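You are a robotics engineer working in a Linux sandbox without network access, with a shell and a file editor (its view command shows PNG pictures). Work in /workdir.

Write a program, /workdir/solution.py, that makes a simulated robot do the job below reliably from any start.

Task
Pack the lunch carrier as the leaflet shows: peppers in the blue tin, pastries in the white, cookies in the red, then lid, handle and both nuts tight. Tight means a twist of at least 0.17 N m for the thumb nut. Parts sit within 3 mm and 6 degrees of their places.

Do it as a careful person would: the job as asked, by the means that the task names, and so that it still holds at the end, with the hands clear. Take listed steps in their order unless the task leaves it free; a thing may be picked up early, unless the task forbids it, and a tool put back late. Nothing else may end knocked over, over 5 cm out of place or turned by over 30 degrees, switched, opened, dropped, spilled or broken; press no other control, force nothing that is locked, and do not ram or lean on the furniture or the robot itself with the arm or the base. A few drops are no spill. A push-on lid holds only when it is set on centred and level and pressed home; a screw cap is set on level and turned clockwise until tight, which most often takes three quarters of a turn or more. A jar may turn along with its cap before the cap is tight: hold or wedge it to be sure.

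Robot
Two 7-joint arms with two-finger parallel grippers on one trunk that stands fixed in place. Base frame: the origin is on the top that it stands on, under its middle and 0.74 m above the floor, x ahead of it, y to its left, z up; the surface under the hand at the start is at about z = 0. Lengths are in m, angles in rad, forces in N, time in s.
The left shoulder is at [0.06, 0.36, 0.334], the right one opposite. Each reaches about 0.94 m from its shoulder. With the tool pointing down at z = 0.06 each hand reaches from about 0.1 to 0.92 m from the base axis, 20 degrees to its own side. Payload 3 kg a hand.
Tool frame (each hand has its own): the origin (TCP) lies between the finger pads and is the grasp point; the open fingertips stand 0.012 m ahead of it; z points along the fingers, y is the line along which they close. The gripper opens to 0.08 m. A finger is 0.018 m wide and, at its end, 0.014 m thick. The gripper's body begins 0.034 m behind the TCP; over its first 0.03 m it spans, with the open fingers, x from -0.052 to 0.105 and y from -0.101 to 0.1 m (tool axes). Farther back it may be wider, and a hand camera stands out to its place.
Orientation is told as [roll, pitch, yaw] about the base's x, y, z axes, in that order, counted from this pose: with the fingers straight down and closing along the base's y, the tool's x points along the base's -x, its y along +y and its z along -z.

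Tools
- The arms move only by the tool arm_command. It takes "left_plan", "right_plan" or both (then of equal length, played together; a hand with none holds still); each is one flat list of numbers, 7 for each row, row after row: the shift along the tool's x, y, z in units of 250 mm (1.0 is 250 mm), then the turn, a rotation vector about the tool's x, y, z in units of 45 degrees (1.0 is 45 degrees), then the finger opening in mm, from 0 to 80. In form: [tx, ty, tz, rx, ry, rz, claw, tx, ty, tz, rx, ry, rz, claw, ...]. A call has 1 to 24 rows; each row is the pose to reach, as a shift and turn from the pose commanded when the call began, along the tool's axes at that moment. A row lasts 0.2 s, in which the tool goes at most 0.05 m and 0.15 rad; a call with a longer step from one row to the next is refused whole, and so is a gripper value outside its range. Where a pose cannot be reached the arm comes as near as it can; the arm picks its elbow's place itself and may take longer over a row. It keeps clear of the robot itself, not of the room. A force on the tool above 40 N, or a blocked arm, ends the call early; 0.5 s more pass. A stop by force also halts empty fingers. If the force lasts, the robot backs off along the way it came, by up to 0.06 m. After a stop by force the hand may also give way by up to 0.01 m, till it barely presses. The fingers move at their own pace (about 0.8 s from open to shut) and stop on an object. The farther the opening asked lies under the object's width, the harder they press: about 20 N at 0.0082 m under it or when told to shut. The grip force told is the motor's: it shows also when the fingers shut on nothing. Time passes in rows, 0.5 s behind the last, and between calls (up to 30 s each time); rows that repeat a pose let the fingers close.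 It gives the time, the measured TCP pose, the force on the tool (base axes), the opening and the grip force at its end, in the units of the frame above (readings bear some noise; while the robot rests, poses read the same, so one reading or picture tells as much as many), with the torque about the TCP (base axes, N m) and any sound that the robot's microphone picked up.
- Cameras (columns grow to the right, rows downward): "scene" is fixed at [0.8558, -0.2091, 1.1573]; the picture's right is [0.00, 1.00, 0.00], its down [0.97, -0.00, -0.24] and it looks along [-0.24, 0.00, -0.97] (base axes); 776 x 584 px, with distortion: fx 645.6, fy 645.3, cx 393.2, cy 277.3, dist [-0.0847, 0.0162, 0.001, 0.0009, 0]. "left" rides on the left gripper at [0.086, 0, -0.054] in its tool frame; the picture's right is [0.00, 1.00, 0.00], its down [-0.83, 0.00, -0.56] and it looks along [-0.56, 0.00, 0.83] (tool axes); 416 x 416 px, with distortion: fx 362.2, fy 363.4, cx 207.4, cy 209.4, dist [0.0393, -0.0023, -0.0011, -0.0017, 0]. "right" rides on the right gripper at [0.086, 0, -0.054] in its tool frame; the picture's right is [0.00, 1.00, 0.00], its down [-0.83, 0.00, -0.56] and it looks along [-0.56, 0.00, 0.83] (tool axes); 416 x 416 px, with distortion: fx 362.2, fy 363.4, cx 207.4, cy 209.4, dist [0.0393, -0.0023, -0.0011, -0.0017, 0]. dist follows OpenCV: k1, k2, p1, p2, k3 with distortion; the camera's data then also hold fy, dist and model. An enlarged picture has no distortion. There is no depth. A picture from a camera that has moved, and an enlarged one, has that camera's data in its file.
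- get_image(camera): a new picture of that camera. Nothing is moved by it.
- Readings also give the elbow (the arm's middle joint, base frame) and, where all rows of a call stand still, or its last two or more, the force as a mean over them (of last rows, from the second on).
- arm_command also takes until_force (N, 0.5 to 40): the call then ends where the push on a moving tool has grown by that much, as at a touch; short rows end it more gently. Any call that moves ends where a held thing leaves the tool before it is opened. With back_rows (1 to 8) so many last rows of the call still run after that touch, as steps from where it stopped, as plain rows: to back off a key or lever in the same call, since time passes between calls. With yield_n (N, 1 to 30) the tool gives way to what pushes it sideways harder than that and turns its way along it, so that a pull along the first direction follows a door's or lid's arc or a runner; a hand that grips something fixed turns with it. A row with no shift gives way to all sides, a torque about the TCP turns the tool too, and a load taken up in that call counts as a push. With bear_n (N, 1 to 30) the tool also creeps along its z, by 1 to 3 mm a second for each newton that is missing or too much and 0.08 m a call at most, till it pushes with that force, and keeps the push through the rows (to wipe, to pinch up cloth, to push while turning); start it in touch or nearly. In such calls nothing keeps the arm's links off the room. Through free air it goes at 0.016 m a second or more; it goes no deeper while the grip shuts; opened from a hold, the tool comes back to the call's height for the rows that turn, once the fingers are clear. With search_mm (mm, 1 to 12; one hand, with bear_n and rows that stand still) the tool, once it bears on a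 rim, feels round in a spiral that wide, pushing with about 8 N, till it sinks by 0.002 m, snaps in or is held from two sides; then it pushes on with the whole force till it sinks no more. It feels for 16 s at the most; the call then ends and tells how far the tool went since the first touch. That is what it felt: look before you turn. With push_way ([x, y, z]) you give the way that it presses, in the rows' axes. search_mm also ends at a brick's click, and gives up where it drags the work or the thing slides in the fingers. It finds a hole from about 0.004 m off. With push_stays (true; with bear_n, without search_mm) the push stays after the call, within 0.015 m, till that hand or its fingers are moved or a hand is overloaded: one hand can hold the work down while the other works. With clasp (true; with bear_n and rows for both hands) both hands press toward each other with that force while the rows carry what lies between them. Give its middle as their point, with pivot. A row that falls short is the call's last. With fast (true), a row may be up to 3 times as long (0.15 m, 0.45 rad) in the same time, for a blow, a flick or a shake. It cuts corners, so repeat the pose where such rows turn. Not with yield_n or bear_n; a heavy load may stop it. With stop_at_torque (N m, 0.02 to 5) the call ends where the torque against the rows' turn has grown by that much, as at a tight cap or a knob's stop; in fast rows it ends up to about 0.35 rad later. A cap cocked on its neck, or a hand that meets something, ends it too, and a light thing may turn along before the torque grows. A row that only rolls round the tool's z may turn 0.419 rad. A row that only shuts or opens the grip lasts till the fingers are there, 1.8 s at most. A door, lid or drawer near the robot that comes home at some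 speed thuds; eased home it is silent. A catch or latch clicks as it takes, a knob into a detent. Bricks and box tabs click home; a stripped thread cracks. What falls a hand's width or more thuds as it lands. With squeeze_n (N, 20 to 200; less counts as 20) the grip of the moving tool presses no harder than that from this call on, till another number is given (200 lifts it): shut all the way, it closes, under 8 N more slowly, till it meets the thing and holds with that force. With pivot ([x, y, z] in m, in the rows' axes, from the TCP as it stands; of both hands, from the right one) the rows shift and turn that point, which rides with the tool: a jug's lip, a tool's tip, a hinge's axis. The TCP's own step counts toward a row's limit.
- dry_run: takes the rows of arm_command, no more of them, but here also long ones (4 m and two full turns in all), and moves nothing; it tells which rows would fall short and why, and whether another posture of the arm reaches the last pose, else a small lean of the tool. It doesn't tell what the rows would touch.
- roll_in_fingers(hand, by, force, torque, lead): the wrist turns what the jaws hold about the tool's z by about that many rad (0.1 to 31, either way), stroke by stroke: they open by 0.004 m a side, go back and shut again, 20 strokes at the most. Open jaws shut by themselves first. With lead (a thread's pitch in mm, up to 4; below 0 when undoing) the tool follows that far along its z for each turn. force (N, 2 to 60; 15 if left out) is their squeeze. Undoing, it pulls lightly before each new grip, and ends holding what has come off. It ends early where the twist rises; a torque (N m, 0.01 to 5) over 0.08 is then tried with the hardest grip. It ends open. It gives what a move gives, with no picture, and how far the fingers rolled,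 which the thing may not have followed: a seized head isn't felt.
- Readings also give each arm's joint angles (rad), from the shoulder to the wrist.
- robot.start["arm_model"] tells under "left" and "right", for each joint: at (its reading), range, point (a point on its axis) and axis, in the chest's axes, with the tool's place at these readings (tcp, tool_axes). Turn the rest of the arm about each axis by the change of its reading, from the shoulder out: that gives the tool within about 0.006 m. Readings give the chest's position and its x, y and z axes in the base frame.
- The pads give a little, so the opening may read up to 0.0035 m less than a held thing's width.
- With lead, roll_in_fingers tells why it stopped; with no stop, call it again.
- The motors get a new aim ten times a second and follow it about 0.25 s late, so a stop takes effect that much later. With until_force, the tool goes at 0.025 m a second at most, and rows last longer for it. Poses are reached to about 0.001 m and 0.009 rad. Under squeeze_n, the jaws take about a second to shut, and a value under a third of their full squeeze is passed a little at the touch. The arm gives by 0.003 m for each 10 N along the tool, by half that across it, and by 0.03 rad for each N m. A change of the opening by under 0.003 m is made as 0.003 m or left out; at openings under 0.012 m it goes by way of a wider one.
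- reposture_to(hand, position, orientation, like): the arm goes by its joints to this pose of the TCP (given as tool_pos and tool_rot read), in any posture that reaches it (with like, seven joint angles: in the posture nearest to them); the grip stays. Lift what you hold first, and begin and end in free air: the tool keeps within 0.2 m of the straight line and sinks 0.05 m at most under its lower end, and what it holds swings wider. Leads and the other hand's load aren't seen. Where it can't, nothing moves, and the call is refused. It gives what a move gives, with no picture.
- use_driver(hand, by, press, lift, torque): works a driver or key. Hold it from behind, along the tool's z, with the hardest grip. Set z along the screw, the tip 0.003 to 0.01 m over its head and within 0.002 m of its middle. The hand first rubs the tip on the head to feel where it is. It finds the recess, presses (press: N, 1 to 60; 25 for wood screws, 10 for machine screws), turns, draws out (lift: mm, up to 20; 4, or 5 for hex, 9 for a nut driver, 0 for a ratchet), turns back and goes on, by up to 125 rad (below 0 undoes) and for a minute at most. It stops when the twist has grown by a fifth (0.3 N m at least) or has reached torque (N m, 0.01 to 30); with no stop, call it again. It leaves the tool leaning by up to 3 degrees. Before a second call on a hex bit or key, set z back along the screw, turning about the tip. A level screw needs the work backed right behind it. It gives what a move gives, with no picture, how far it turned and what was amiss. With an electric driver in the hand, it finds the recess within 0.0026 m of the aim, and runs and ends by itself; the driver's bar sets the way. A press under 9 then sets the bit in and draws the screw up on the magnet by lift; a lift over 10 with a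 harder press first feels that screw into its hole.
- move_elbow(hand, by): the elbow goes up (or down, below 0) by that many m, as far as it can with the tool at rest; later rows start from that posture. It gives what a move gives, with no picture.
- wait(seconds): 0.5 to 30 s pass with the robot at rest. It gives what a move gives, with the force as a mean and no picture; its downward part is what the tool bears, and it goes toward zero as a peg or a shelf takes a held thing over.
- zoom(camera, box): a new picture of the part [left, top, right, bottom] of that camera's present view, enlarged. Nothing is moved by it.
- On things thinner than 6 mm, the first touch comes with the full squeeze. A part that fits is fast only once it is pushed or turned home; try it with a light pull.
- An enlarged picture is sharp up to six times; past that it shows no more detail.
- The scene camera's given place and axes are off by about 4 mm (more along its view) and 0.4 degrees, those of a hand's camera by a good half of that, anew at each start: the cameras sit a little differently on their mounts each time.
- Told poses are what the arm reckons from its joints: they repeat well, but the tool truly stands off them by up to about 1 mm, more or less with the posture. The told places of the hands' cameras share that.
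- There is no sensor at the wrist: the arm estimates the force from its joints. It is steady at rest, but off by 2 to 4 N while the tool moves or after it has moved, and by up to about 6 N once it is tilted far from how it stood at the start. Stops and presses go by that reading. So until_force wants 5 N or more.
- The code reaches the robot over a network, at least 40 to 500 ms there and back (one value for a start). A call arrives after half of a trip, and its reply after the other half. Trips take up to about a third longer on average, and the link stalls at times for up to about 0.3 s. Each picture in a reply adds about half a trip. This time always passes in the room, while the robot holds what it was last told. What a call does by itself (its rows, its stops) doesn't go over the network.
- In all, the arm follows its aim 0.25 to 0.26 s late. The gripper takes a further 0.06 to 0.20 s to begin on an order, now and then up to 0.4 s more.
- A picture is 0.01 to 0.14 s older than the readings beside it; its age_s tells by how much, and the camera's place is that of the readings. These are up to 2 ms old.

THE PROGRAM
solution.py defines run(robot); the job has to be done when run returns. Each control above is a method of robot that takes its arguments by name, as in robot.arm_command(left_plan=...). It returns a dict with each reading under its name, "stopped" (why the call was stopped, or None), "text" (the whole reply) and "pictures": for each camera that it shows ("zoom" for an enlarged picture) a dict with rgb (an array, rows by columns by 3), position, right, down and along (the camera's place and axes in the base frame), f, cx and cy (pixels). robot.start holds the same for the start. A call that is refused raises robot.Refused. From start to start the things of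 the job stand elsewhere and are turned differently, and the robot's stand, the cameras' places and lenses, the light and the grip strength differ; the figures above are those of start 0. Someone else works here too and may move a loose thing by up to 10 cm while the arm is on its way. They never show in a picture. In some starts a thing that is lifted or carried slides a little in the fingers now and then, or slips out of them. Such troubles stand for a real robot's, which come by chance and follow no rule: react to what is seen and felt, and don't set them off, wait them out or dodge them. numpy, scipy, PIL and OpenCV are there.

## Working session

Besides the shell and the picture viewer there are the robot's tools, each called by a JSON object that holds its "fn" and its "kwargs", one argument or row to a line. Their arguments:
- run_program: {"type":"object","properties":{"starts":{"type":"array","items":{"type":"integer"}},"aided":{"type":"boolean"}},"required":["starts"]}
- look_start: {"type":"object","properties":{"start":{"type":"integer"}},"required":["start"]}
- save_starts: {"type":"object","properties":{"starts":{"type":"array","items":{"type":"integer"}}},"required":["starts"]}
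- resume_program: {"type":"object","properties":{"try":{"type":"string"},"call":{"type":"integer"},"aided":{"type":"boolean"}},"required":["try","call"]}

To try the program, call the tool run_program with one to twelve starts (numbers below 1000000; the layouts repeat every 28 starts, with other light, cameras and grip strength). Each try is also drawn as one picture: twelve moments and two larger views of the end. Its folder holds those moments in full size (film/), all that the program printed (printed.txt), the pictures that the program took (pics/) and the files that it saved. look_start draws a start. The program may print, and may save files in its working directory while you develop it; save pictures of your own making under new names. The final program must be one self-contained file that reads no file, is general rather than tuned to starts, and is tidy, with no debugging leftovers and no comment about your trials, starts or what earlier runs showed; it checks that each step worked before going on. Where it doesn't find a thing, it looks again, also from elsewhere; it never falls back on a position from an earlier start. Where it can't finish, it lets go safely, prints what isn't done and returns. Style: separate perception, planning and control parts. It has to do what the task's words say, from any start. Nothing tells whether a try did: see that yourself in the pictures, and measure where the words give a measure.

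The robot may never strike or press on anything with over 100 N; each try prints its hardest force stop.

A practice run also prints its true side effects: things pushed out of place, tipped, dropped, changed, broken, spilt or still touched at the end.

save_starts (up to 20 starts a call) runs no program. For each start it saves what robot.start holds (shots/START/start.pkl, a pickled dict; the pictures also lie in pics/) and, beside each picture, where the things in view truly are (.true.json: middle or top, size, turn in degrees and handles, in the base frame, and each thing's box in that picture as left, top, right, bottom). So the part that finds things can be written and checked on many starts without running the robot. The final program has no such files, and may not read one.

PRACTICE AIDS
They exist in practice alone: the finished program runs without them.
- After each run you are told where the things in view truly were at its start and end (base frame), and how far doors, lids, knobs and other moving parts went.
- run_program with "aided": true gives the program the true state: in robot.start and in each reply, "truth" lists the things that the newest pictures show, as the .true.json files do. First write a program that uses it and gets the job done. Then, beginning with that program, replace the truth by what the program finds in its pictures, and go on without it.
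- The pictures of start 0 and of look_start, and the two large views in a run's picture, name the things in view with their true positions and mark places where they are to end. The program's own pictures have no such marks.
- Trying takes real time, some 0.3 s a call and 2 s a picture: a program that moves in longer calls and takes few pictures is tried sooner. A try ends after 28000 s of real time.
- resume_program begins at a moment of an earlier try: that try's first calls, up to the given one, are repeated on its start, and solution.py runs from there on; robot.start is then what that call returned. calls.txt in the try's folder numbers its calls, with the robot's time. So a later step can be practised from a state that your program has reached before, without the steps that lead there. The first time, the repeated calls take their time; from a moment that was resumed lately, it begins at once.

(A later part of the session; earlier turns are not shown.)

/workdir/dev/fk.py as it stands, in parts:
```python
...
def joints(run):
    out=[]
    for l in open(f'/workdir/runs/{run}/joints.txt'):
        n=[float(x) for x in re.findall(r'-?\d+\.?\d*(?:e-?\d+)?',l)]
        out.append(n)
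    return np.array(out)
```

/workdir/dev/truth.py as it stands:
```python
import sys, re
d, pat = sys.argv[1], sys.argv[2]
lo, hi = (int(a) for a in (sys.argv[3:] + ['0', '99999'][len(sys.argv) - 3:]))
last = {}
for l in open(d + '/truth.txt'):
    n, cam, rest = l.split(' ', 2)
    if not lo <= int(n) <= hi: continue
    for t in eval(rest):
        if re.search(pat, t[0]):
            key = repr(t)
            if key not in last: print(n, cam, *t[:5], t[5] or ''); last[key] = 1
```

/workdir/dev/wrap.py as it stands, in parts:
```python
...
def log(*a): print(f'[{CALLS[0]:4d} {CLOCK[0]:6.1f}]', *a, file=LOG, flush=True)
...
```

```bash
cd /workdir; bash dev/lg.sh 034_start66 283 296 200; echo; bash dev/lg.sh 034_start66 408 434 220; cat dev/lg.sh; head -3 runs/034_start66/joints.txt
```

```text
[ 283 552.0] arm {R: 13} r [ 761.7 -758.6 171.7] h37.0 F[-0.1 0.2 -0.2] Tz-0.06 w52.8/0.2 right hand out of reach, approached as far as the arm can: row 12 (row 12: the arm is stretched; short by 0.01
[ 284 552.0] dry [R] right hand would fall short: row 1 (row 1: the arm is stretched; short by 0.024 m and 0.052 rad; no clear posture reaches the last pose from here; it does with 
[ 284 552.0] STALL right want [ 781.79 -772.37 171.86] h40 gap 24.355226007616725 3.0030476934949863 [-0.48 1.25 -0.15 0.47 0.15 1.42 -1.19] [ 0.89 0.41 -0.04 1.8 0.09 1.13 0.28] right hand would fall
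[ 285 553.1] arm {R: 1} r [ 761.9 -758.4 172.2] h37.0 F[0. 0.2 0.4] Tz-0.07 w52.8/0.0 right hand out of reach, approached as far as the arm can: row 1 (row 1: the arm is stretched; short by 0.024 m an
[ 286 553.1] dry [R] right hand would fall short: row 1 (row 1: the arm is stretched; short by 0.024 m and 0.052 rad; no clear posture reaches the last pose from here; it does with 
[ 286 553.1] STALL right want [ 781.79 -772.37 171.86] h40 gap 24.306662420215535 2.9947962942820805 [-0.47 1.25 -0.15 0.47 0.15 1.41 -1.19] [ 0.89 0.41 -0.04 1.8 0.09 1.13 0.28] right hand would fall
[ 287 554.2] arm {R: 1} r [ 761.9 -758.4 172.1] h37.0 F[0. 0.2 0.3] Tz-0.07 w52.8/0.0 right hand out of reach, approached as far as the arm can: row 1 (row 1: the arm is stretched; short by 0.024 m an
[ 288 554.2] dry [R] right hand would fall short: row 1 (row 1: the arm is stretched; short by 0.024 m and 0.052 rad; no clear posture reaches the last pose from here; it does with 
[ 288 554.2] STALL right want [ 781.79 -772.37 171.86] h40 gap 24.30548986142389 2.9947962942820805 [-0.47 1.25 -0.15 0.47 0.15 1.41 -1.19] [ 0.89 0.41 -0.04 1.8 0.09 1.13 0.28] right hand would fall 
[ 289 555.3] arm {R: 1} r [ 761.9 -758.4 172.1] h37.0 F[0.1 0. 0.5] Tz-0.07 w52.8/0.1 right hand out of reach, approached as far as the arm can: row 1 (row 1: the arm is stretched; short by 0.024 m an
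[ 290 555.3] dry [R] right hand would fall short: row 1 (row 1: the arm is stretched; short by 0.024 m and 0.052 rad; no clear posture reaches the last pose from here; it does with 
[ 290 555.3] STALL right want [ 781.79 -772.37 171.86] h40 gap 24.30548986142389 2.9947962942820805 [-0.47 1.25 -0.15 0.47 0.15 1.41 -1.19] [ 0.89 0.41 -0.04 1.8 0.09 1.13 0.28] right hand would fall 
[ 291 556.4] arm {R: 1} r [ 761.9 -758.4 172.1] h37.0 F[0.1 0.2 0.4] Tz-0.07 w52.8/0.0 right hand out of reach, approached as far as the arm can: row 1 (row 1: the arm is stretched; short by 0.024 m a
[ 292 556.4] dry [R] right hand would fall short: row 1 (row 1: the arm is stretched; short by 0.024 m and 0.052 rad; no clear posture reaches the last pose from here; it does with 
[ 292 556.4] STALL right want [ 781.79 -772.37 171.86] h40 gap 24.30548986142389 2.9947962942820805 [-0.47 1.25 -0.15 0.47 0.15 1.41 -1.19] [ 0.89 0.41 -0.04 1.8 0.09 1.13 0.28] right hand would fall 
[ 293 557.5] arm {R: 1} r [ 761.9 -758.4 172.1] h37.0 F[0.2 0.2 0.5] Tz-0.07 w52.8/0.0 right hand out of reach, approached as far as the arm can: row 1 (row 1: the arm is stretched; short by 0.024 m a
[ 294 557.5] dry [R] right hand would fall short: row 1 (row 1: the arm is stretched; short by 0.024 m and 0.052 rad; no clear posture reaches the last pose from here; it does with 
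[ 294 557.5] STALL right want [ 781.79 -772.37 171.86] h40 gap 24.30548986142389 2.9947962942820805 [-0.47 1.25 -0.15 0.47 0.15 1.41 -1.19] [ 0.89 0.41 -0.04 1.8 0.09 1.13 0.28] right hand would fall 
[ 294 557.5] MISHAP in inspect a hand did not get to its goal
[ 294 557.5] take_stock
[ 295 558.6] arm {L: 1} l [ 447.4 -102.8 217.8] h-30.0 F[-1.8 -0.5 0.2] Tz-0.24 w42.9/0.1 
[ 296 559.5] arm {R: 1} r [ 760.2 -757.7 203.9] h37.0 F[ 0.7 -0.1 0. ] Tz0.08 w52.8/0.1 right hand out of reach, approached as far as the arm can: row 1 (row 1: the arm is stretched; short by 0.011 m 

[ 408 757.6] fit077 pick | nut p=[414.6 372.42 5.49] yaw=-88.9 tilt=21.6 q=0.76 d=[0.18 0.69 0.51] r=[ 5.99 0.9 -0.4 ] slips [[0.0, -0.0, -0.9]] 
[ 409 760.6] arm {L: 4, U: 6.0} l [413.9 378.4 20.2] h-89.0 F[-2.2 -1.3 1.4] Tz0.1 w37.4/0.2 
[ 410 761.7] arm {L: 1, sq: 200} l [413.8 378.3 20.1] h-89.0 F[-2.4 -1.4 1.6] Tz0.08 w23.8/38.8 
[ 411 762.8] arm {L: 2} l [414. 378.7 45. ] h-89.0 F[-1.9 -1.7 0.4] Tz0.05 w23.8/39.2 
[ 412 762.8] fit078 holds | nut p=[413.92 372.02 31.72] yaw=-88.9 tilt=23.5 q=0.87 d=[-0.07 -0.62 1.24] r=[-1.97 0.14 -0.06] slips [[0.4, 0.1, -0.3]] paint 1.00 cpu 0.1
[ 412 762.8] pick -> True cpu 0.4
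[ 413 766.2] arm {L: 11} l [471. -8.2 194.4] h-115.4 F[-1.9 -0.2 0.6] Tz0.02 w23.8/39.1 
[ 416 769.5] arm {R: 9} r [ 639.6 -279.7 364. ] h130.2 F[-0.5 -0.9 -0.1] Tz-0.03 w38.6/0.0 the left upper arm leant on something, up to 8 N
[ 417 769.5] fit079 gauge | nut p=[471.02 -7.69 178.99] yaw=-115.2 tilt=0.7 q=0.84 d=[ 0.33 0.82 -0.87] r=[-0.61 -0.4 0.02] | frame p=[468.42 -80.3 0. ] yaw=89.2 tilt=0.0 q=0.55 d=[-1.75 -1.35 0. ] r=[-0. -0. -0.49] slip
[ 417 769.5] gauge -> load in tool [-0.56 -0.04 15.7 ] nominal [ 0. 0. 15.5] rot [-0.63 -2.41 -0.2 ] cpu 2.1
[ 418 773.4] arm {L: 2, U: 12.0} l [469.6 -10.3 176.6] h-116.0 F[-1.1 1.2 0.7] Tz0.06 w23.8/38.8 
[ 419 773.4] fit080 holds | nut p=[469.02 -10.96 161.57] yaw=-115.8 tilt=0.5 q=0.83 d=[-0.45 -0.85 0.68] r=[ 0.67 -0.33 -0.01] slips [[0.2, 0.1, -0.2]] paint 1.00 cpu 0.1
[ 420 774.9] arm {L: 1, U: 12.0} l [469.5 -10.5 174. ] h-116.0 F[-1.8 0.7 1.3] Tz0.02 w23.5/38.5 l changed by as much as was asked; 
[ 421 776.0] arm {L: 1} l [469.4 -10.5 173.9] h-116.0 F[-1.4 0.6 0.8] Tz0.03 w37.7/0.1 
[ 422 776.9] arm {L: 1} l [469.7 -10.5 217. ] h-116.0 F[-2.1 -0.6 0.3] Tz-0.16 w37.7/0.1 
[ 424 779.7] arm {R: 9} r [ 378.9 -326.9 363.6] h69.9 F[0.5 0. 0.1] Tz-0.11 w38.6/0.1 
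[ 425 779.7] fit081 check | nut p=[469.62 -8.86 157.98] yaw=89.2 tilt=1.9 q=0.80 d=[ 0.15 1.64 -0.02] r=[-1.8 -0.46 0. ] | frame p=[469.9 -79.22 -0. ] yaw=89.6 tilt=0.0 q=0.70 d=[ 1.48 1.08 -0. ] r=[-0. -0. 0.46] slips [
[ 425 779.7] confirm -> rel [ 70. -0. 158.] want (70.0, 0, 158.0) error 0.0 mm 0.0 deg cpu 2.3
[ 425 779.7] done packing a nut
[ 425 779.7] ===== 18 running the second nut down
[ 425 779.7] screw 
[ 427 779.7] choose -> left pick [470.34 -9.21 173.5 ] h-105 lean 0 release [470.34 -9.21 167.3 ] h-90 lean 0 gripcost 0.0 cpu 0.2
[ 428 784.5] arm {L: 4} l [470.4 -9.4 207. ] h-90.4 F[-0.1 -0.2 0.9] Tz-0.1 w37.7/0.0 
[ 430 784.5] fit082 reach_nut | nut p=[469.46 -9.47 159.18] yaw=89.6 tilt=0.0 q=0.80 d=[-0.88 -0.26 1.18] r=[-0. 0. -0.] slips [[0.3, 0.8, -1.1], [-0.1, -0.7, 0.9]] paint 1.00 cpu 0.4
[ 431 787.8] arm {L: 3, U: 6.0} l [469.6 -9.9 167. ] h-90.5 F[-2. -0.5 -0.1] Tz0.14 w37.7/0.1 
[ 432 790.7] arm {L: 6, sq: 22} l [469.4 -9.9 166.9] h-35.4 F[-1.5 -0.8 0.5] Tz-0.07 w22.9/23.1 the left upper arm leant on something, up to 5 N
[ 433 793.2] arm {L: 5} l [469.4 -9.9 166.5] h-145.4 F[-1.3 -0.6 0.6] Tz0.0 w22.9/23.4 
[ 434 797.0] arm {L: 8, sq: 22} l [469.7 -9.9 167.9] h-35.4 F[-1.7 -1.1 3.2] Tz-0.12 w24.4/19.6 
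#!/bin/bash
# lg.sh run first last [width]
awk -v a=$2 -v b=$3 '{ if (match($0,/^\[ *[0-9]+/)) { n=substr($0,2,RLENGTH-1)+0; if (n>=a && n<=b) print } }' /workdir/runs/$1/log.txt | grep -vE "\] (choose [a-z]|fetch|stack [a-z]|fill [a-z]|pick [a-z]|gauge (left|right)|confirm [a-z])" | sed "s/left_plan/L/; s/right_plan/R/; s/stop_at_torque/T/; s/until_force/U/; s/squeeze_n/sq/; s/'//g; s/  */ /g; s/the commanded pose.*//" | cut -c1-${4:-200}
1 [0.143, -0.328, 0.279, 2.033, 0.216, 1.733, 0.398] [0.052, -0.817, -0.157, 2.344, -0.129, 1.822, -0.066]
4 [0.033, 0.271, 0.159, 1.616, 0.075, 1.847, 0.195] [0.157, 0.112, -0.028, 1.651, 0.086, 1.972, 0.14]
7 [0.286, 0.546, 0.281, 1.236, 0.169, 1.89, 0.574] [-0.08, 0.239, -0.204, 1.489, -0.122, 1.995, -0.309]
```

```bash
cd /workdir; sed -n '/^def transit/,/^def viewpoints/p' src/d_plan.py; sed -n '/^def viewpoints/,/^# ====/p' src/d_plan.py
```

```text
def transit(arm, goal, terrain):
    """Rows that take an arm from its last aim to the goal: over the terrain and no higher, and within easy reach."""
    start, swing = arm.aim, arm.swing(goal)
    distance, angle = start.gap(goal.turned(turn(Z, -swing)))
    poses = sweep(start, goal, swing, int(max(distance / 0.02, (angle + abs(swing)) / 0.12)) + 1)
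    poses[1:-1] = [arm.posture(pose).eased for pose in poses[1:-1]]
    needed = np.array([pose.p[2] + max(0, HEADROOM - terrain.gap(arm.hull(pose))) for pose in poses])
    needed = np.maximum(needed, np.maximum(np.r_[needed[1:], 0], np.r_[0, needed[:-1]]) - 5 * MM)
    apart = np.abs(np.arange(len(poses))[:, None] - np.arange(len(poses)))
    needed = (needed - apart * 0.025).max(1)
    heights = np.minimum(np.maximum.accumulate(needed), np.maximum.accumulate(needed[::-1])[::-1])
    raised = [Pose((*pose.p[:2], height), pose.R) for pose, height in zip(poses, heights)]
    raised[1:-1] = [arm.posture(pose).eased for pose in raised[1:-1]]
    route, fine = [start], straight(start, *raised, goal, pace=0.2)
    for pose, following in zip(fine, fine[1:]):
        distance, angle = route[-1].gap(following)
        if distance > ROW_SHIFT or angle > ROW_TURN:
            route.append(pose)
    return route[1:] + [goal]


def viewpoints(arms, bodies, target, distance, slant, headings, offsets=(0,)):
def viewpoints(arms, bodies, target, distance, slant, headings, offsets=(0,)):
    """Poses that look at a target from some offsets of one of the headings (in degrees), and the arm to take them.

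    The easiest series is chosen, and begins at its nearer end. The first arm is preferred.
    """
    terrain, options = Terrain(bodies, 15 * MM), []
    for arm, heading in itertools.product(arms, headings):
        postures = [arm.posture(eye_pose(target, distance, (heading + offset) * DEG, slant * DEG)) for offset in offsets]
        cost = SECOND_CHOICE * arms.index(arm)
        for posture in postures:
            sight = np.linspace(target, posture.tool(CAMERA_AT), 20)[6:]
            cost += posture.strain + terrain.cost(arm.hull(posture.tool)) + HIDDEN * (terrain.gap(sight) < -20 * MM)
        for series in (postures, postures[::-1]):
            way = sum(map(duration, [arm.posture(arm.tool)] + series, series))
            options.append((cost + way, arm, [posture.tool for posture in series]))
    return min(options, key=lambda option: option[0])[1:]


# ======================================================================================================
```

```bash
cd /workdir; bash dev/lg.sh 034_start66 262 283 260; awk '$1>=412 && $1<=434' runs/034_start66/joints.txt; grep -E "^\[ *(29[5-9]|30[0-9]) " runs/034_start66/log.txt | head -3 | cut -c1-200; grep -A22 "survey ->" runs/034_start66/log.txt | head -24 | cut -c1-100
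```

```text
[ 262 506.4] arm {L: 4, U: 6.0} l [453.1 -98. 127. ] h45.0 F[-0.3 0.3 0.9] Tz-0.03 w38.0/7.5 
[ 263 507.6] arm {L: 1} l [453.1 -98.2 127.2] h45.0 F[-0.2 -0.2 0.6] Tz0.0 w42.9/0.1 
[ 264 508.6] arm {L: 2} l [452.3 -98.4 217.1] h45.0 F[-2.9 -1. -0.6] Tz-0.13 w42.9/0.0 
[ 266 512.0] arm {L: 11} l [ 447.6 -102.7 207.7] h-30.1 F[-1.2 -0.4 1.1] Tz-0.07 w42.9/0.1 
[ 267 512.0] fit055 check | cookie p=[ 448.54 -103.27 97.64] yaw=44.9 tilt=0.7 q=0.82 d=[ 0.59 -0.57 -0.56] r=[0.62 0.3 0. ] | red tin p=[470.8 -80.96 92.2 ] yaw=90.1 tilt=0.0 q=0.74 d=[ 0.06 -0.82 0. ] r=[-0. 0. 0.13] slips [[0.0, -0.1, -1.0], [-0.1, 0.3, -1.
[ 267 512.0] confirm -> rel [-22.28 22.29 6. ] want (-22.7, 22.7, 6.0) error 0.6 mm 0.0 deg cpu 1.4
[ 267 512.0] done packing a cookie
[ 267 512.0] ===== 13 packing a cookie
[ 267 512.0] choose -> none cpu 0.6
[ 267 512.0] rearrange cookie
[ 269 512.0] choose -> right pick [ 827.21 -729.05 16.5 ] h135 lean 32 release [ 640.11 -476.21 24.5 ] h120 lean 32 gripcost 3.0 cpu 13.4
[ 270 532.0] arm {R: 15} r [ 826.7 -730. 61.9] h135.1 F[-0.1 -0.4 0. ] Tz0.01 w52.8/0.1 
[ 271 533.2] elbow right [-0.23 1.22 -0.33 1.07 0.11 0.38 -2.72] 
[ 272 534.5] elbow right [-0.35 1.19 -0.14 1.07 -0.23 0.38 -2.54] 
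[ 273 534.5] fit056 pick | cookie p=[ 830.64 -729.18 0. ] yaw=135.0 tilt=0.0 q=0.07 d=[0.6 2.69 0. ] r=[-0. 0. -0.] slips [[-0.0, -0.0, -0.2]] 
[ 273 534.5] inspect cookie
[ 274 540.9] arm {R: 24} r [ 764.3 -684.2 168. ] h-34.4 F[-1.8 -0.3 -0.6] Tz-0.1 w52.8/0.1 
[ 275 542.1] elbow right [-0.22 0.98 -0.38 1.03 0.34 1.19 0.03] 
[ 276 543.1] elbow right [-0.22 0.98 -0.38 1.03 0.34 1.19 0.03] 
[ 277 544.0] elbow right [-0.22 0.98 -0.38 1.03 0.34 1.19 0.03] 
[ 278 545.1] arm {R: 1} r [ 781.6 -691.7 172.3] h-40.0 F[-0.7 0.3 -0.6] Tz-0.18 w52.8/0.0 
[ 279 546.1] elbow right [-0.24 1.06 -0.39 0.86 0.35 1.25 0.15] 
[ 280 547.1] elbow right [-0.24 1.06 -0.39 0.86 0.35 1.25 0.15] 
[ 281 548.1] elbow right [-0.24 1.06 -0.39 0.86 0.35 1.25 0.15] 
[ 283 552.0] arm {R: 13} r [ 761.7 -758.6 171.7] h37.0 F[-0.1 0.2 -0.2] Tz-0.06 w52.8/0.2 right hand out of reach, approached as far as the arm can: row 12 (row 12: the arm is stretched; short by 0.016 m and 0.035 rad)
413 [1.164, 0.218, -0.431, 2.196, 0.082, 0.754, -1.333] [0.068, -0.86, -0.159, 2.786, 0.342, 1.093, -1.403]
416 [1.162, 0.22, -0.431, 2.19, 0.084, 0.764, -1.335] [0.304, 0.281, -0.33, 1.614, 0.422, 1.578, -2.365]
418 [1.152, 0.26, -0.414, 2.189, 0.103, 0.738, -1.353] [0.304, 0.281, -0.33, 1.614, 0.422, 1.576, -2.363]
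420 [1.15, 0.265, -0.41, 2.19, 0.106, 0.731, -1.353] [0.304, 0.281, -0.33, 1.614, 0.422, 1.576, -2.363]
421 [1.15, 0.265, -0.41, 2.19, 0.106, 0.731, -1.353] [0.304, 0.281, -0.33, 1.614, 0.422, 1.576, -2.363]
422 [1.154, 0.183, -0.417, 2.166, 0.054, 0.827, -1.319] [0.304, 0.281, -0.33, 1.614, 0.422, 1.576, -2.363]
424 [1.152, 0.185, -0.417, 2.166, 0.054, 0.827, -1.319] [0.086, -0.873, -0.178, 2.793, 0.332, 1.087, -1.395]
428 [1.162, 0.197, -0.435, 2.185, 0.113, 0.785, -0.923] [0.086, -0.871, -0.178, 2.791, 0.33, 1.089, -1.398]
431 [1.138, 0.272, -0.405, 2.204, 0.161, 0.698, -0.958] [0.086, -0.871, -0.178, 2.791, 0.33, 1.089, -1.396]
432 [1.288, 0.293, -0.553, 2.206, 0.236, 0.696, -0.049] [0.086, -0.871, -0.178, 2.791, 0.33, 1.089, -1.396]
433 [1.052, 0.264, -0.318, 2.208, 0.131, 0.688, -1.895] [0.086, -0.871, -0.178, 2.791, 0.33, 1.089, -1.396]
434 [1.285, 0.291, -0.553, 2.203, 0.239, 0.707, -0.051] [0.086, -0.871, -0.178, 2.791, 0.33, 1.089, -1.396]
[ 295  558.6]     arm {'left_plan': 1} l [ 447.4 -102.8  217.8] h-30.0 F[-1.8 -0.5  0.2] Tz-0.24 w42.9/0.1  
[ 296  559.5]     arm {'right_plan': 1} r [ 760.2 -757.7  203.9] h37.0 F[ 0.7 -0.1  0. ] Tz0.08 w52.8/0.1  right hand out of reach, approached as far as the arm can: row 1 (row 1: the arm is stretched
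[ 297  559.5]    dry ['right_plan'] right hand would fall short: row 1 (row 1: the arm is stretched; short by 0.008 m and 0.0 rad; no clear posture reaches the last pose from here; it does with th
[  31   86.2] survey -> 
food mat p=[516.5  197.87   0.01] yaw=0.1 tilt=0.0 q=0.72
tin mat p=[ 518.57 -373.05   -0.01] yaw=-0.3 tilt=0.0 q=0.56
leaflet p=[317.31 174.71   0.  ] yaw=-3.1 tilt=0.0 q=0.70
pastry p=[553.86  82.79   8.  ] yaw=0.0 tilt=0.0 q=0.91
lid p=[ 411.08 -462.56    8.  ] yaw=-0.0 tilt=0.0 q=0.91
pastry p=[552.89 193.67   8.  ] yaw=0.0 tilt=0.0 q=0.90
nut p=[640.6  386.48   0.  ] yaw=-0.0 tilt=0.0 q=0.78
cookie p=[501.58 385.15  -0.  ] yaw=0.0 tilt=0.0 q=0.76
red tin p=[ 403.13 -295.05    8.  ] yaw=166.2 tilt=0.0 q=0.74
nut p=[413.91 370.1    4.76] yaw=2.4 tilt=28.2 q=0.72
cookie p=[458.89 219.67   8.  ] yaw=0.0 tilt=0.0 q=0.68
blue tin p=[ 636.39 -244.97    7.99] yaw=45.0 tilt=0.0 q=0.67
cookie p=[476.84  78.06   8.  ] yaw=-0.0 tilt=0.0 q=0.66
white tin p=[ 611.61 -513.57    8.  ] yaw=147.3 tilt=0.0 q=0.64
handle p=[383.31 133.81   8.  ] yaw=107.7 tilt=0.0 q=0.64
pepper p=[637.36 324.91   8.  ] yaw=-0.0 tilt=0.0 q=0.63
pepper p=[649.74 159.89   8.  ] yaw=-0.0 tilt=0.0 q=0.63
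pepper p=[660.66  51.11   8.  ] yaw=-0.0 tilt=0.0 q=0.63
pepper p=[533.79 305.7    8.  ] yaw=0.0 tilt=0.0 q=0.62
cookie p=[ 830.04 -731.88   -0.  ] yaw=0.0 tilt=0.0 q=0.51
frame p=[469.18 -79.99  -0.  ] yaw=90.1 tilt=0.0 q=0.65 cpu 80.8
[  31   86.2] ===== 1 packing a blue tin
--
```

View /workdir/runs/034_start66/film.png

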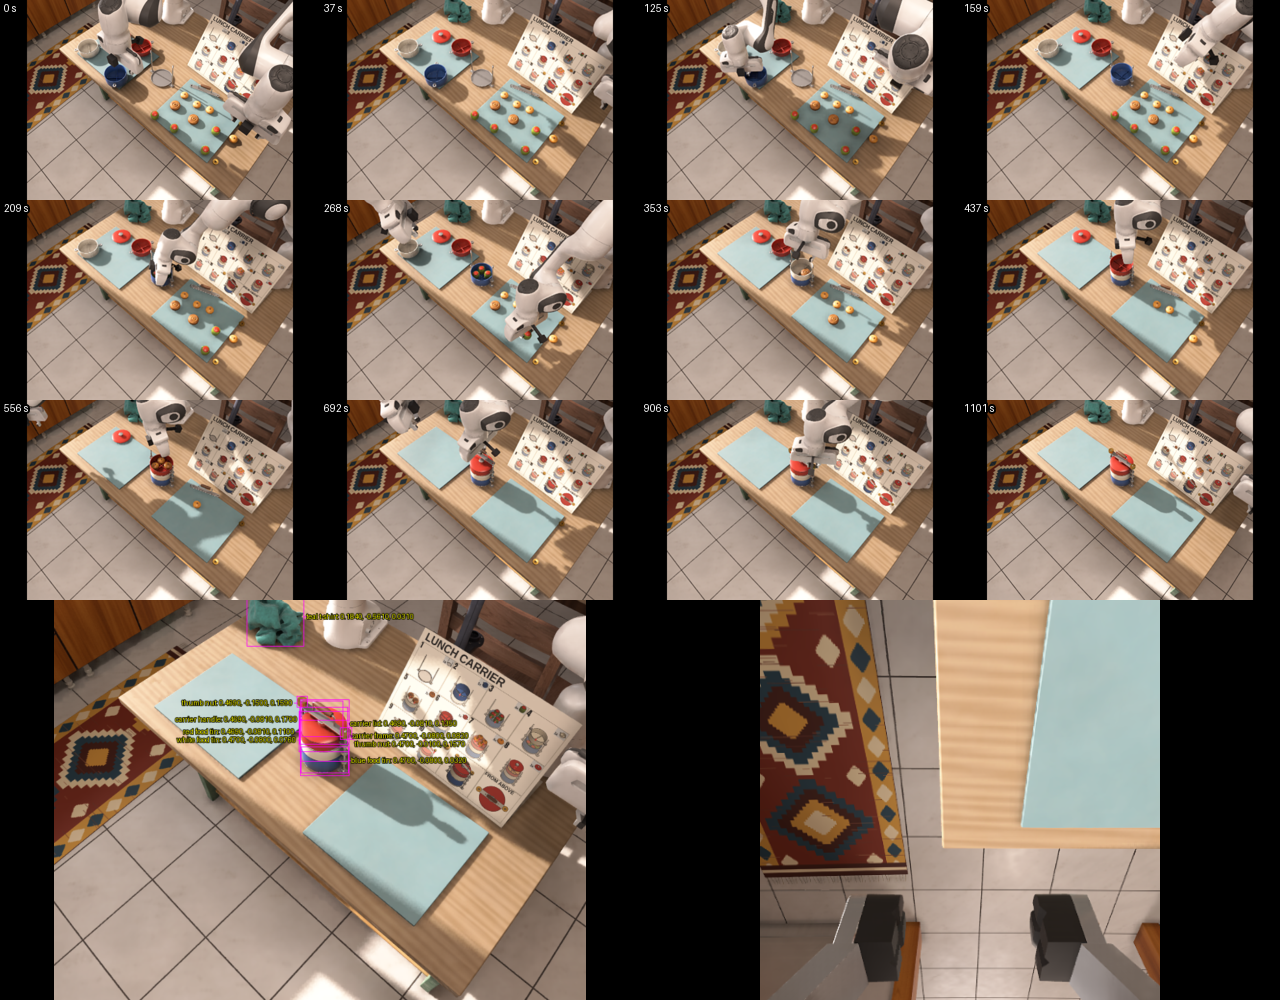

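```bash
cd /workdir; grep -i -E "leaflet|card|sheet" runs/034_start66/truth.txt | cut -c1-200 | head -3; python3 dev/truth.py runs/034_start66 '.' 0 3 | cut -c1-150 | sort -u -k3,6 | head -40; tail -30 runs/034_start66/printed.txt | cut -c1-300; grep -h "leant" runs/0*/log.txt | sed 's/.*the \(left\|right\) /\1 /' | cut -c1-40 | sort | uniq -c; grep -l "upper arm leant" runs/0*/log.txt
```

```text
2 left blue food tin [0.636, -0.246, 0.036] 45.0 0 [0.008, 0.064] 
2 left carrier frame [0.47, -0.08, 0.082] 90.0 0 [0.0, 0.165] 
2 left carrier handle [0.385, 0.136, 0.03] 108.0 0 [0.008, 0.052] 
3 right carrier lid [0.411, -0.463, 0.021] 113.0 0 [0.008, 0.034] 
2 left coiled pastry [0.554, 0.196, 0.019] 159.0 0 [0.008, 0.029] 
2 left coiled pastry [0.555, 0.085, 0.019] 90.0 0 [0.008, 0.029] 
2 left red food tin [0.403, -0.296, 0.026] -14.0 0 [0.008, 0.044] 
2 left stuffed pepper [0.535, 0.308, 0.029] 1.0 0 [0.008, 0.049] 
2 left stuffed pepper [0.639, 0.327, 0.029] -42.0 0 [0.008, 0.049] 
2 left stuffed pepper [0.651, 0.162, 0.029] -125.0 0 [0.008, 0.049] 
2 left stuffed pepper [0.662, 0.053, 0.029] -100.0 0 [0.008, 0.049] 
2 left syrup cookie [0.46, 0.222, 0.019] -154.0 0 [0.008, 0.03] 
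2 left syrup cookie [0.478, 0.08, 0.019] 90.0 0 [0.008, 0.03] 
2 left syrup cookie [0.478, 0.158, 0.019] 90.0 0 [0.008, 0.03] 
2 left syrup cookie [0.503, 0.388, 0.011] -82.0 0 [0.0, 0.022] 
2 left thumb nut [0.642, 0.389, 0.006] 169.0 0 [0.0, 0.012] 
2 left white food tin [0.611, -0.514, 0.03] -33.0 0 [0.008, 0.052] 
While packing a cookie: a hand did not get to its goal.
The carrier is packed.
[564 1100] end
      1 left forearm leant on something, up to 1
      5 left forearm leant on something, up to 2
      5 left forearm leant on something, up to 4
      1 left forearm leant on something, up to 6
     12 left upper arm leant on something, up to
      1 left wrist leant on something, up to 14 
      1 left wrist leant on something, up to 17 
      1 left wrist leant on something, up to 26 
      1 left wrist leant on something, up to 45 
      1 left wrist leant on something, up to 6 N
      2 right forearm leant on something, up to 
      1 right upper arm leant on something, up t
runs/018_start10/log.txt
runs/022_start0/log.txt
runs/022_start10/log.txt
runs/025_start11/log.txt
runs/029_start46/log.txt
runs/034_start66/log.txt
```

```bash
cd /workdir; for d in runs/03[2-4]_*; do python3 - $d <<'E'
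import sys,re,json
d=sys.argv[1]
m=[0,0]; 
for l in open(d+'/joints.txt'):
    a=re.findall(r'\[[^\]]*\]',l)
    if len(a)<2: continue
    L,R=json.loads(a[0]),json.loads(a[1])
    m[0]=max(m[0],L[0]); m[1]=max(m[1],R[0])
lf=[l for l in open(d+'/log.txt') if l.startswith('leaflet')]
print(d,m,lf[0].strip() if lf else '')
E
done; ls runs/034_start66/film
```

```text
runs/032_start280 [0.705, 0.325] leaflet p=[321.29 102.96   0.  ] yaw=-3.7 tilt=0.0 q=0.84
runs/032_start281 [0.785, 0.335] leaflet p=[335.41  75.13   0.  ] yaw=3.2 tilt=0.0 q=0.72
runs/032_start282 [0.632, 0.267] leaflet p=[311.86  57.12   0.  ] yaw=-9.3 tilt=0.0 q=0.85
runs/032_start283 [0.684, 0.3] leaflet p=[308.83  98.96   0.  ] yaw=-2.1 tilt=0.0 q=0.85
runs/032_start284 [0.738, 0.387] leaflet p=[297.73  71.57   0.  ] yaw=-0.5 tilt=0.0 q=0.85
runs/032_start285 [0.656, 0.209] leaflet p=[314.4   63.77   0.  ] yaw=-9.0 tilt=0.0 q=0.89
runs/032_start287 [0.742, 0.288] leaflet p=[296.73  73.39   0.  ] yaw=10.0 tilt=0.0 q=0.78
runs/032_start288 [0.682, 0.426] leaflet p=[312.33 116.21   0.  ] yaw=-2.8 tilt=0.0 q=0.85
runs/032_start289 [0.716, 0.368] leaflet p=[317.2  106.78   0.  ] yaw=-0.7 tilt=0.0 q=0.79
runs/032_start291 [0.7, 0.298] leaflet p=[289.18  87.88   0.  ] yaw=3.7 tilt=0.0 q=0.86
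runs/032_start292 [0.716, 0.33] leaflet p=[301.7   99.38   0.  ] yaw=4.6 tilt=0.0 q=0.84
runs/032_start304 [0.702, 0.291] leaflet p=[331.45 100.11   0.  ] yaw=1.5 tilt=0.0 q=0.84
runs/033_start17 [1.199, 0.63] leaflet p=[341.29 117.76   0.  ] yaw=-3.2 tilt=0.0 q=0.86
runs/033_start20 [0.901, 0.307] leaflet p=[297.98  66.72   0.  ] yaw=5.3 tilt=0.0 q=0.84
runs/033_start26 [1.091, 0.483] leaflet p=[343.39  75.23   0.  ] yaw=2.2 tilt=0.0 q=0.81
runs/033_start51 [1.227, 0.557] leaflet p=[313.73  99.17   0.  ] yaw=-0.9 tilt=0.0 q=0.83
runs/034_start56 [1.401, 1.204] leaflet p=[325.89 103.69   0.  ] yaw=-3.8 tilt=0.0 q=0.83
runs/034_start57 [1.101, 1.236] leaflet p=[336.06  75.91   0.  ] yaw=3.4 tilt=0.0 q=0.85
runs/034_start58 [1.257, 1.25] leaflet p=[312.72  55.05   0.  ] yaw=-9.1 tilt=0.0 q=0.87
runs/034_start59 [1.244, 0.635] leaflet p=[307.33 101.12   0.  ] yaw=-2.0 tilt=0.0 q=0.75
runs/034_start60 [1.339, 0.445] leaflet p=[297.77  75.46   0.  ] yaw=-0.6 tilt=0.0 q=0.80
runs/034_start61 [1.319, 0.62] leaflet p=[316.18  63.25   0.  ] yaw=-9.6 tilt=0.0 q=0.86
runs/034_start63 [1.398, 0.517] leaflet p=[300.32  76.93   0.  ] yaw=10.0 tilt=0.0 q=0.88
runs/034_start64 [1.299, 0.649] leaflet p=[313.26 115.46   0.01] yaw=-2.3 tilt=0.0 q=0.80
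runs/034_start65 [1.496, 0.501] leaflet p=[318.34 105.53   0.  ] yaw=-0.6 tilt=0.0 q=0.78
runs/034_start66 [1.295, 0.815] leaflet p=[317.31 174.71   0.  ] yaw=-3.1 tilt=0.0 q=0.70
runs/034_start67 [1.206, 0.602] leaflet p=[292.02  86.17   0.  ] yaw=4.0 tilt=0.0 q=0.83
runs/034_start68 [1.546, 0.372] leaflet p=[300.66  99.67   0.01] yaw=4.8 tilt=0.0 q=0.79
00_0s.png
01_37s.png
02_125s.png
03_159s.png
04_209s.png
05_268s.png
06_353s.png
07_437s.png
08_556s.png
09_692s.png
10_906s.png
11_1101s.png
```

```bash
cd /workdir; for d in runs/018_start10 runs/022_start0 runs/022_start10 runs/025_start11 runs/029_start46; do echo $d; grep "upper arm leant" $d/log.txt | while read l; do n=$(echo "$l" | sed 's/^\[ *\([0-9]*\).*/\1/'); echo "$l" | sed "s/  */ /g" | cut -c1-190; [ -f $d/joints.txt ] && awk -v n=$n '$1==n' $d/joints.txt; done; grep -m1 ^leaflet $d/log.txt; done; python3 - <<'E'
import cv2
a=cv2.imread('/workdir/runs/034_start66/film/09_692s.png'); b=cv2.imread('/workdir/runs/034_start66/film/10_906s.png'); c=cv2.imread('/workdir/runs/034_start66/film/00_0s.png');d=cv2.imread('/workdir/runs/034_start66/film/11_1101s.png')
print(a.shape)
import numpy as np
h,w=a.shape[:2]
cr=lambda im: cv2.resize(im[:h*2//3,w//2:],None,fx=1.6,fy=1.6)
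cv2.imwrite('/tmp/v1.png',np.vstack([np.hstack([cr(c),cr(a)]),np.hstack([cr(b),cr(d)])]))
E
```

```text
runs/018_start10
[ 178 342.5] arm {'left_plan': 9} l [336.8 148.3 363.6] h-59.9 F[ 0. 0.9 -0.7] Tz-0.03 w52.6/0.1 the left upper arm leant on something, up to 8 N
[ 243 446.8] arm {'left_plan': 15} l [337.6 146.6 363.2] h-60.3 F[ 0.2 1.5 -2.1] Tz-0.13 w43.0/0.1 the left upper arm leant on something, up to 5 N
leaflet p=[323.49 250.92   0.  ] yaw=-3.1 tilt=0.0 q=0.62
runs/022_start0
[ 151 353.6] arm {'left_plan': 3, 'until_force': 6.0} l [640.5 -66.3 36.3] h87.0 F[ 0.6 -1.1 3.1] Tz0.24 w51.7/0.0 the left upper arm leant on something, up to 9 N stops so far: 1
151 [1.15, 1.332, -0.831, 0.986, 0.478, 1.33, 2.07] [0.052, 0.157, -0.284, 1.773, 0.365, 1.545, -2.4]
[ 152 354.6] arm {'left_plan': 1, 'squeeze_n': 20} l [640.7 -67.7 37.1] h87.0 F[ 1.9 -1.9 3.2] Tz0.2 w37.5/5.3 the left upper arm leant on something, up to 17 N stops so far: 1
152 [1.147, 1.337, -0.831, 0.97, 0.475, 1.339, 2.075] [0.052, 0.159, -0.284, 1.773, 0.365, 1.545, -2.4]
[ 153 355.6] arm {'left_plan': 2} l [640.5 -65.9 59.2] h87.0 F[-0.7 -1.3 0. ] Tz-0.01 w37.5/5.9 the left upper arm leant on something, up to 15 N stops so far: 1
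153 [1.162, 1.293, -0.841, 1.004, 0.461, 1.356, 2.061] [0.052, 0.159, -0.284, 1.773, 0.365, 1.545, -2.4]
leaflet p=[325.02  95.89   0.  ] yaw=-3.8 tilt=0.0 q=0.71
runs/022_start10
[ 328 684.3] arm {'left_plan': 3} l [417.8 374.8 66.3] h-54.8 F[ 0.2 -0.2 -1.9] Tz-0.05 w37.4/0.0 the left upper arm leant on something, up to 10 N
328 [1.792, -0.382, -2.059, 2.738, -0.466, 0.428, -0.789] [0.571, -1.26, -0.545, 2.925, -0.246, 1.087, -0.677]
[ 360 742.7] arm {'right_plan': 3, 'until_force': 6.0} r [517. 296.5 23.3] h-29.9 F[1.2 0.1 1.7] Tz-0.18 w38.9/0.1 the right upper arm leant on something, up to 16 N
360 [0.726, -0.585, -0.916, 2.346, -0.489, 1.218, 0.079] [0.97, 1.417, -0.019, 0.546, 0.019, 1.176, 1.482]
leaflet p=[319.53 177.63   0.  ] yaw=-3.1 tilt=0.0 q=0.62
runs/025_start11
[ 371 832.0] arm {'left_plan': 24, 'right_plan': 24} l [393.2 47.7 419.4] h-45.7 F[-0.3 -0.5 0.6] Tz-0.18 w53.2/0.1 r [ 308.2 -419.6 485.3] h0.0 F[ 1.1 0.4 -0.6] Tz-0.18 w53.2/0.0 the left u
371 [2.524, 0.461, -1.979, 1.951, 0.326, 1.665, -0.368] [0.101, -0.822, -0.185, 2.342, -0.145, 1.826, -0.033]
[ 372 835.4] arm {'left_plan': 12} l [480.7 500.4 352.9] h-0.1 F[-0.7 0. 0.9] Tz-0.12 w53.2/0.1 the left upper arm leant on something, up to 8 N
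372 [2.019, 0.45, -2.417, 2.358, 0.321, 1.15, -0.585] [0.101, -0.822, -0.185, 2.342, -0.145, 1.826, -0.033]
leaflet p=[290.11  80.13   0.  ] yaw=3.4 tilt=0.0 q=0.75
runs/029_start46
[ 340 627.3] arm {'left_plan': 9} l [602.5 22.3 362.1] h-129.8 F[-2.7 0.2 -2. ] Tz0.0 w53.0/0.1 the left upper arm leant on something, up to 11 N
340 [2.697, -0.607, -2.0, 1.569, -0.101, 1.337, -1.613] [-0.656, -0.229, 0.944, 2.524, 0.318, 1.056, 0.112]
[ 341 632.0] arm {'left_plan': 20} l [477.8 499.4 358. ] h0.2 F[ 0. -0.2 -1.6] Tz-0.06 w53.0/0.1 the left upper arm leant on something, up to 9 N
341 [1.667, 0.679, -2.161, 2.335, 0.586, 1.283, -0.798] [-0.656, -0.23, 0.944, 2.525, 0.318, 1.056, 0.112]
leaflet p=[310.58  88.49   0.  ] yaw=6.3 tilt=0.0 q=0.76
(400, 640, 3)
```

View /tmp/v1.png

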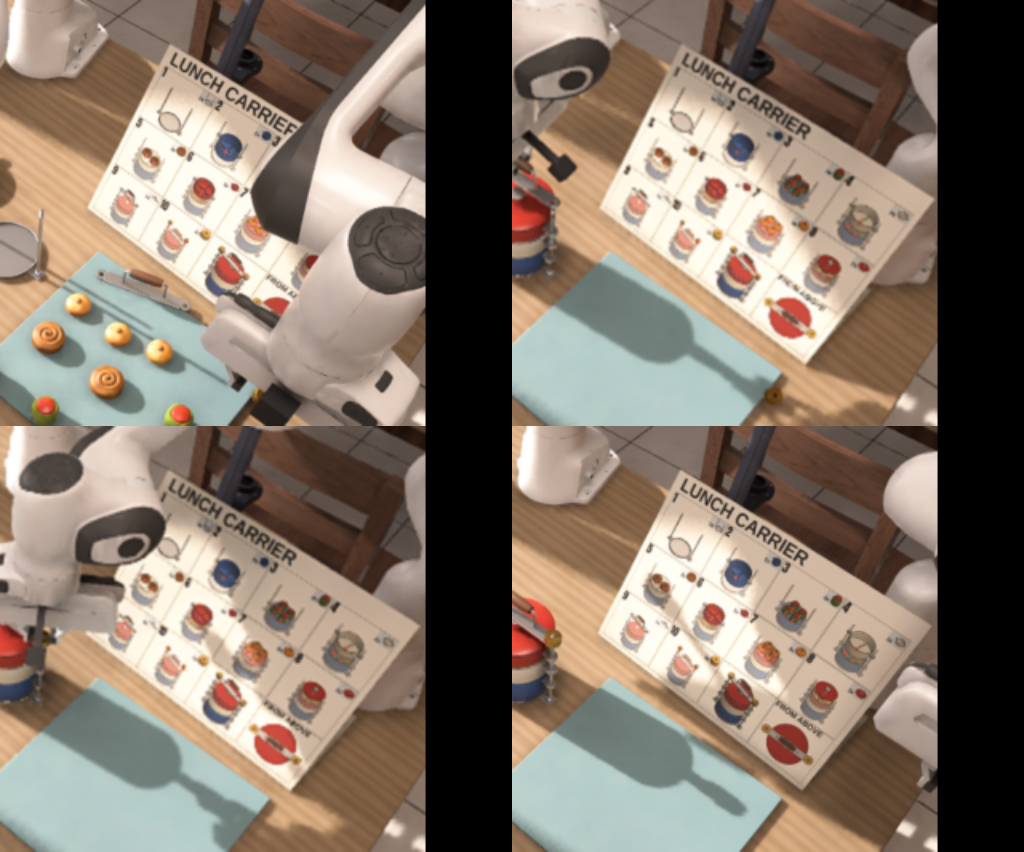

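```bash
cd /workdir; bash dev/lg.sh 034_start59 236 252 330; echo ...;  grep -E "met something" -B3 runs/034_start59/log.txt | grep -E "arm |gauge ->" | sed "s/  */ /g" | cut -c1-200; bash dev/lg.sh 034_start59 412 432 250
```

```text
[ 236 421.1] fit045 check | red tin p=[ 468.3 -189.1 93.53] yaw=90.3 tilt=1.2 q=0.70 d=[ 0.82 -0.34 1.33] r=[-1.17 0.02 -0.09] | frame p=[ 468.56 -187.85 -0. ] yaw=90.4 tilt=0.0 q=0.56 d=[ 1.06 0.36 -0. ] r=[ 0. -0. 0.03] slips [[-0.2, -0.7, 1.2], [-0.1, 0.7, 1.5]] paint 1.00 cpu 2.2
[ 236 421.1] confirm -> rel [ 0. -0. 92.2] want (0, 0, 92.2) error 0.0 mm 0.0 deg cpu 2.3
[ 236 421.1] done packing a red tin
[ 236 421.1] ===== 10 packing a cookie
[ 237 426.4] arm {R: 8} r [ 378.3 -434.8 363.1] h69.9 F[ 0.5 1.3 -0.5] Tz-0.22 w21.0/0.0 
[ 238 427.6] elbow right [-0.19 -0.74 -0.24 2.68 0.31 1.21 -1.71] 
[ 240 427.6] choose -> left pick [468.72 -14.5 24.5 ] h-60 lean 6 release [ 449.96 -169.53 114.7 ] h-45 lean 6 gripcost 0 cpu 0.7
[ 241 430.7] arm {L: 8} l [468.2 -14.2 69.6] h-59.8 F[-0.2 1.7 0.7] Tz-0.13 w52.3/0.0 
[ 242 430.7] fit046 pick | cookie p=[465.98 -9.5 8. ] yaw=-60.0 tilt=0.0 q=0.89 d=[ 0.26 -0.2 -0. ] r=[ 0. -0. 0.] slips [[-0.0, 0.0, 0.1]] 
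[ 243 433.3] arm {L: 3, U: 6.0} l [468.5 -15. 25.1] h-59.8 F[-0.7 1. 1.1] Tz0.24 w52.3/0.1 
[ 244 434.4] arm {L: 1, sq: 20} l [468.4 -14.9 24.9] h-59.8 F[-0.7 1. 1.2] Tz0.24 w38.2/6.3 
[ 245 435.4] arm {L: 2} l [468.9 -15.2 49.7] h-59.8 F[-0.1 1.6 -1.1] Tz0.09 w38.2/6.5 
[ 246 435.4] fit047 holds | cookie p=[465.87 -9.69 32.3 ] yaw=-60.0 tilt=2.6 q=0.73 d=[ 0.11 -0.04 -0.51] r=[2.37 1. 0.01] slips [[-0.2, -0.1, 0.1]] paint 1.00 cpu 0.1
[ 246 435.4] pick -> True cpu 0.4
[ 247 437.4] arm {L: 6} l [ 448.9 -170.2 197. ] h-44.6 F[-1.8 2.1 1.8] Tz0.03 w38.2/6.8 
[ 249 437.4] fit048 gauge | cookie p=[ 444.63 -165.46 178.67] yaw=-44.7 tilt=0.6 q=0.81 d=[-0.34 0.92 -0.69] r=[-0.77 -0.07 -0.02] | red tin p=[ 468.81 -188.51 92.2 ] yaw=90.9 tilt=0.0 q=0.67 d=[ 0.27 -0.65 -0. ] r=[-0. 0. 0.49] slips [[-0.3, 0.5, -0.6], [-0.8, -1.7, 0.8]] paint 1.00 cpu 0.9
[ 249 437.4] gauge -> load in tool [ 5.23 0.47 18.68] nominal [ 4.24 0. 17.04] rot [0.16 2.18 0.2 ] cpu 0.9
[ 250 442.5] arm {L: 4, U: 6.0} l [ 450.3 -171. 121.5] h-44.3 F[-0.1 2.6 2.8] Tz0.18 w38.2/6.7 l changed by as much as was asked; 
[ 250 442.5] MISHAP in fill the cookie met something on its way into the red tin
[ 250 442.5] take_stock
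[ 251 442.5] fit049 holds | cookie p=[ 446.52 -166.75 103.84] yaw=-44.5 tilt=0.4 q=0.52 d=[ 0.59 -0.61 0.62] r=[ 0.1 0.1 -0. ] slips [[-0.1, 0.2, -0.1]] paint 0.38 cpu 0.1
[ 252 443.9] arm {L: 1} l [ 450.3 -171.1 121.5] h-44.2 F[0.7 2.8 1.3] Tz0.03 w42.2/0.0 
...
[ 139 260.9] arm {'right_plan': 9} r [ 651.7 -574.5 116.5] h91.7 F[ 0.7 -0.3 0.5] Tz-0.15 w20.8/0.0 
[ 141 264.1] arm {'right_plan': 4, 'until_force': 6.0} r [ 652.6 -574.9 64.5] h91.7 F[ 1.4 -0.9 0.9] Tz-0.21 w20.8/0.1 l changed by as much as was asked; the commanded pose now lies on the row's line,
[ 249 437.4] gauge -> load in tool [ 5.23 0.47 18.68] nominal [ 4.24 0. 17.04] rot [0.16 2.18 0.2 ] cpu 0.9
[ 250 442.5] arm {'left_plan': 4, 'until_force': 6.0} l [ 450.3 -171. 121.5] h-44.3 F[-0.1 2.6 2.8] Tz0.18 w38.2/6.7 l changed by as much as was asked; the commanded pose now lies on the row's line, a
[ 274 477.5] gauge -> load in tool [ 4.3 0.52 17.94] nominal [ 4.24 0. 17.04] rot [-0.09 2.06 0.15] cpu 1.0
[ 275 482.0] arm {'left_plan': 4, 'until_force': 6.0} l [ 448.6 -170.5 136.8] h-44.3 F[-2.3 0.2 2. ] Tz-0.04 w38.6/8.4 l changed by as much as was asked; the commanded pose now lies on the row's line,
[ 303 523.2] gauge -> load in tool [-4.15 0.06 18.36] nominal [-4.24 0. 17.04] rot [0.06 2.54 0.1 ] cpu 1.0
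[ 304 527.7] arm {'left_plan': 4, 'until_force': 6.0} l [ 450.3 -171.3 136.7] h135.2 F[-0.2 2.1 4.2] Tz0.07 w38.2/5.8 l changed by as much as was asked; the commanded pose now lies on the row's line, 
[ 333 571.2] gauge -> load in tool [ 5.31 0.41 18.11] nominal [ 4.24 0. 17.04] rot [ 0.12 1.84 -0.09] cpu 1.1
[ 334 575.8] arm {'left_plan': 4, 'until_force': 6.0} l [ 450.5 -171. 137. ] h-44.2 F[0. 2. 1.8] Tz0.12 w38.6/6.4 l changed by as much as was asked; the commanded pose now lies on the row's line, as f
[ 365 624.3] gauge -> load in tool [-2.89 0. 18.17] nominal [-4.24 0. 17.04] rot [ 0.18 2.91 -0.22] cpu 1.4
[ 366 629.2] arm {'left_plan': 4, 'until_force': 6.0} l [ 450. -171.3 136.6] h135.3 F[-0.6 -0.1 1.4] Tz-0.02 w38.6/7.8 l changed by as much as was asked; the commanded pose now lies on the row's line,
[ 396 684.2] gauge -> load in tool [ 3.91 0.04 17.8 ] nominal [ 4.24 0. 17.04] rot [-0.31 2.16 -0.15] cpu 1.2
[ 397 688.9] arm {'right_plan': 4, 'until_force': 6.0} r [ 449.6 -171. 136.3] h-43.9 F[-0.4 0. 0. ] Tz-0.15 w38.6/6.4 l changed by as much as was asked; the commanded pose now lies on the row's line, 
[ 413 711.5] arm {L: 6, R: 6} l [560.5 31.1 356.3] h0.0 F[-1.3 1.3 0.3] Tz-0.01 w53.4/0.0 r [ 542.1 -518.6 426.9] h-0.1 F[ 0.1 0.7 -0.1] Tz-0.12 w52.6/0.1 
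[ 416 726.7] arm {L: 2, R: 2} l [566.9 0.8 354.7] h0.1 F[-1.8 1.6 -0.3] Tz0.22 w53.4/0.0 r [ 513.3 -601.3 403.7] h0.0 F[ 0. -0.9 -0.8] Tz-0.14 w52.6/0.0 
[ 419 730.1] arm {L: 9, R: 9} l [548.2 398.3 355.4] h0.1 F[-1.7 0.4 -0.1] Tz0.14 w53.4/0.1 r [ 496.1 -201.9 357.1] h0.0 F[-0.6 -0.1 -0.9] Tz-0.26 w52.6/0.0 
[ 422 732.4] arm {L: 4, R: 4} l [459.4 352.1 406.2] h-0.1 F[-0.6 1.8 -0.7] Tz0.21 w53.4/0.0 r [ 381.5 -298.8 406.6] h-0.4 F[ 0.3 -0.6 -1.8] Tz-0.15 w52.6/0.1 
[ 424 732.4] survey -> 
[ 424 732.4] seek 
[ 425 749.1] arm {R: 8} r [ 379.1 -219.9 311. ] h40.4 F[-0.2 0.3 -0.1] Tz-0.08 w52.6/0.0 
[ 427 752.1] arm {R: 12} r [ 487.9 -240. 310.8] h120.1 F[-0.6 -0.1 -1. ] Tz-0.15 w52.6/0.0 
[ 428 752.1] fit070 check | cookie p=[ 446.41 -166.97 98.04] yaw=-44.5 tilt=1.1 q=0.81 d=[ 1.11 -1.14 -0.16] r=[ 1.05 -0.21 -0. ] | red tin p=[ 468.07 -188.97 92.2 ] yaw=90.5 tilt=0.0 q=0.75 d=[-0.09 -0.45 -0. ] r=[ 0. 0. -0.03] slips [[-0.3, 0.2, 0.
[ 428 752.1] confirm -> rel [22.18 21.48 6. ] want (22.7, 22.7, 6.0) error 1.3 mm 0.0 deg cpu 1.1
[ 428 752.1] seek -> True cpu 1.5
[ 428 752.1] done packing a cookie
[ 428 752.1] ===== 11 packing a cookie
[ 429 756.3] arm {R: 8} r [ 377.5 -435.5 363.8] h70.0 F[ 0.4 0.6 -0.8] Tz-0.21 w52.6/0.1 
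[ 430 757.6] elbow right [-0.21 -0.74 -0.22 2.68 0.32 1.22 -1.72] 
[ 432 757.6] choose -> left pick [476.12 50.52 24.5 ] h-90 lean 6 release [ 486.68 -207.27 114.7 ] h135 lean 6 gripcost 0 cpu 0.7
```

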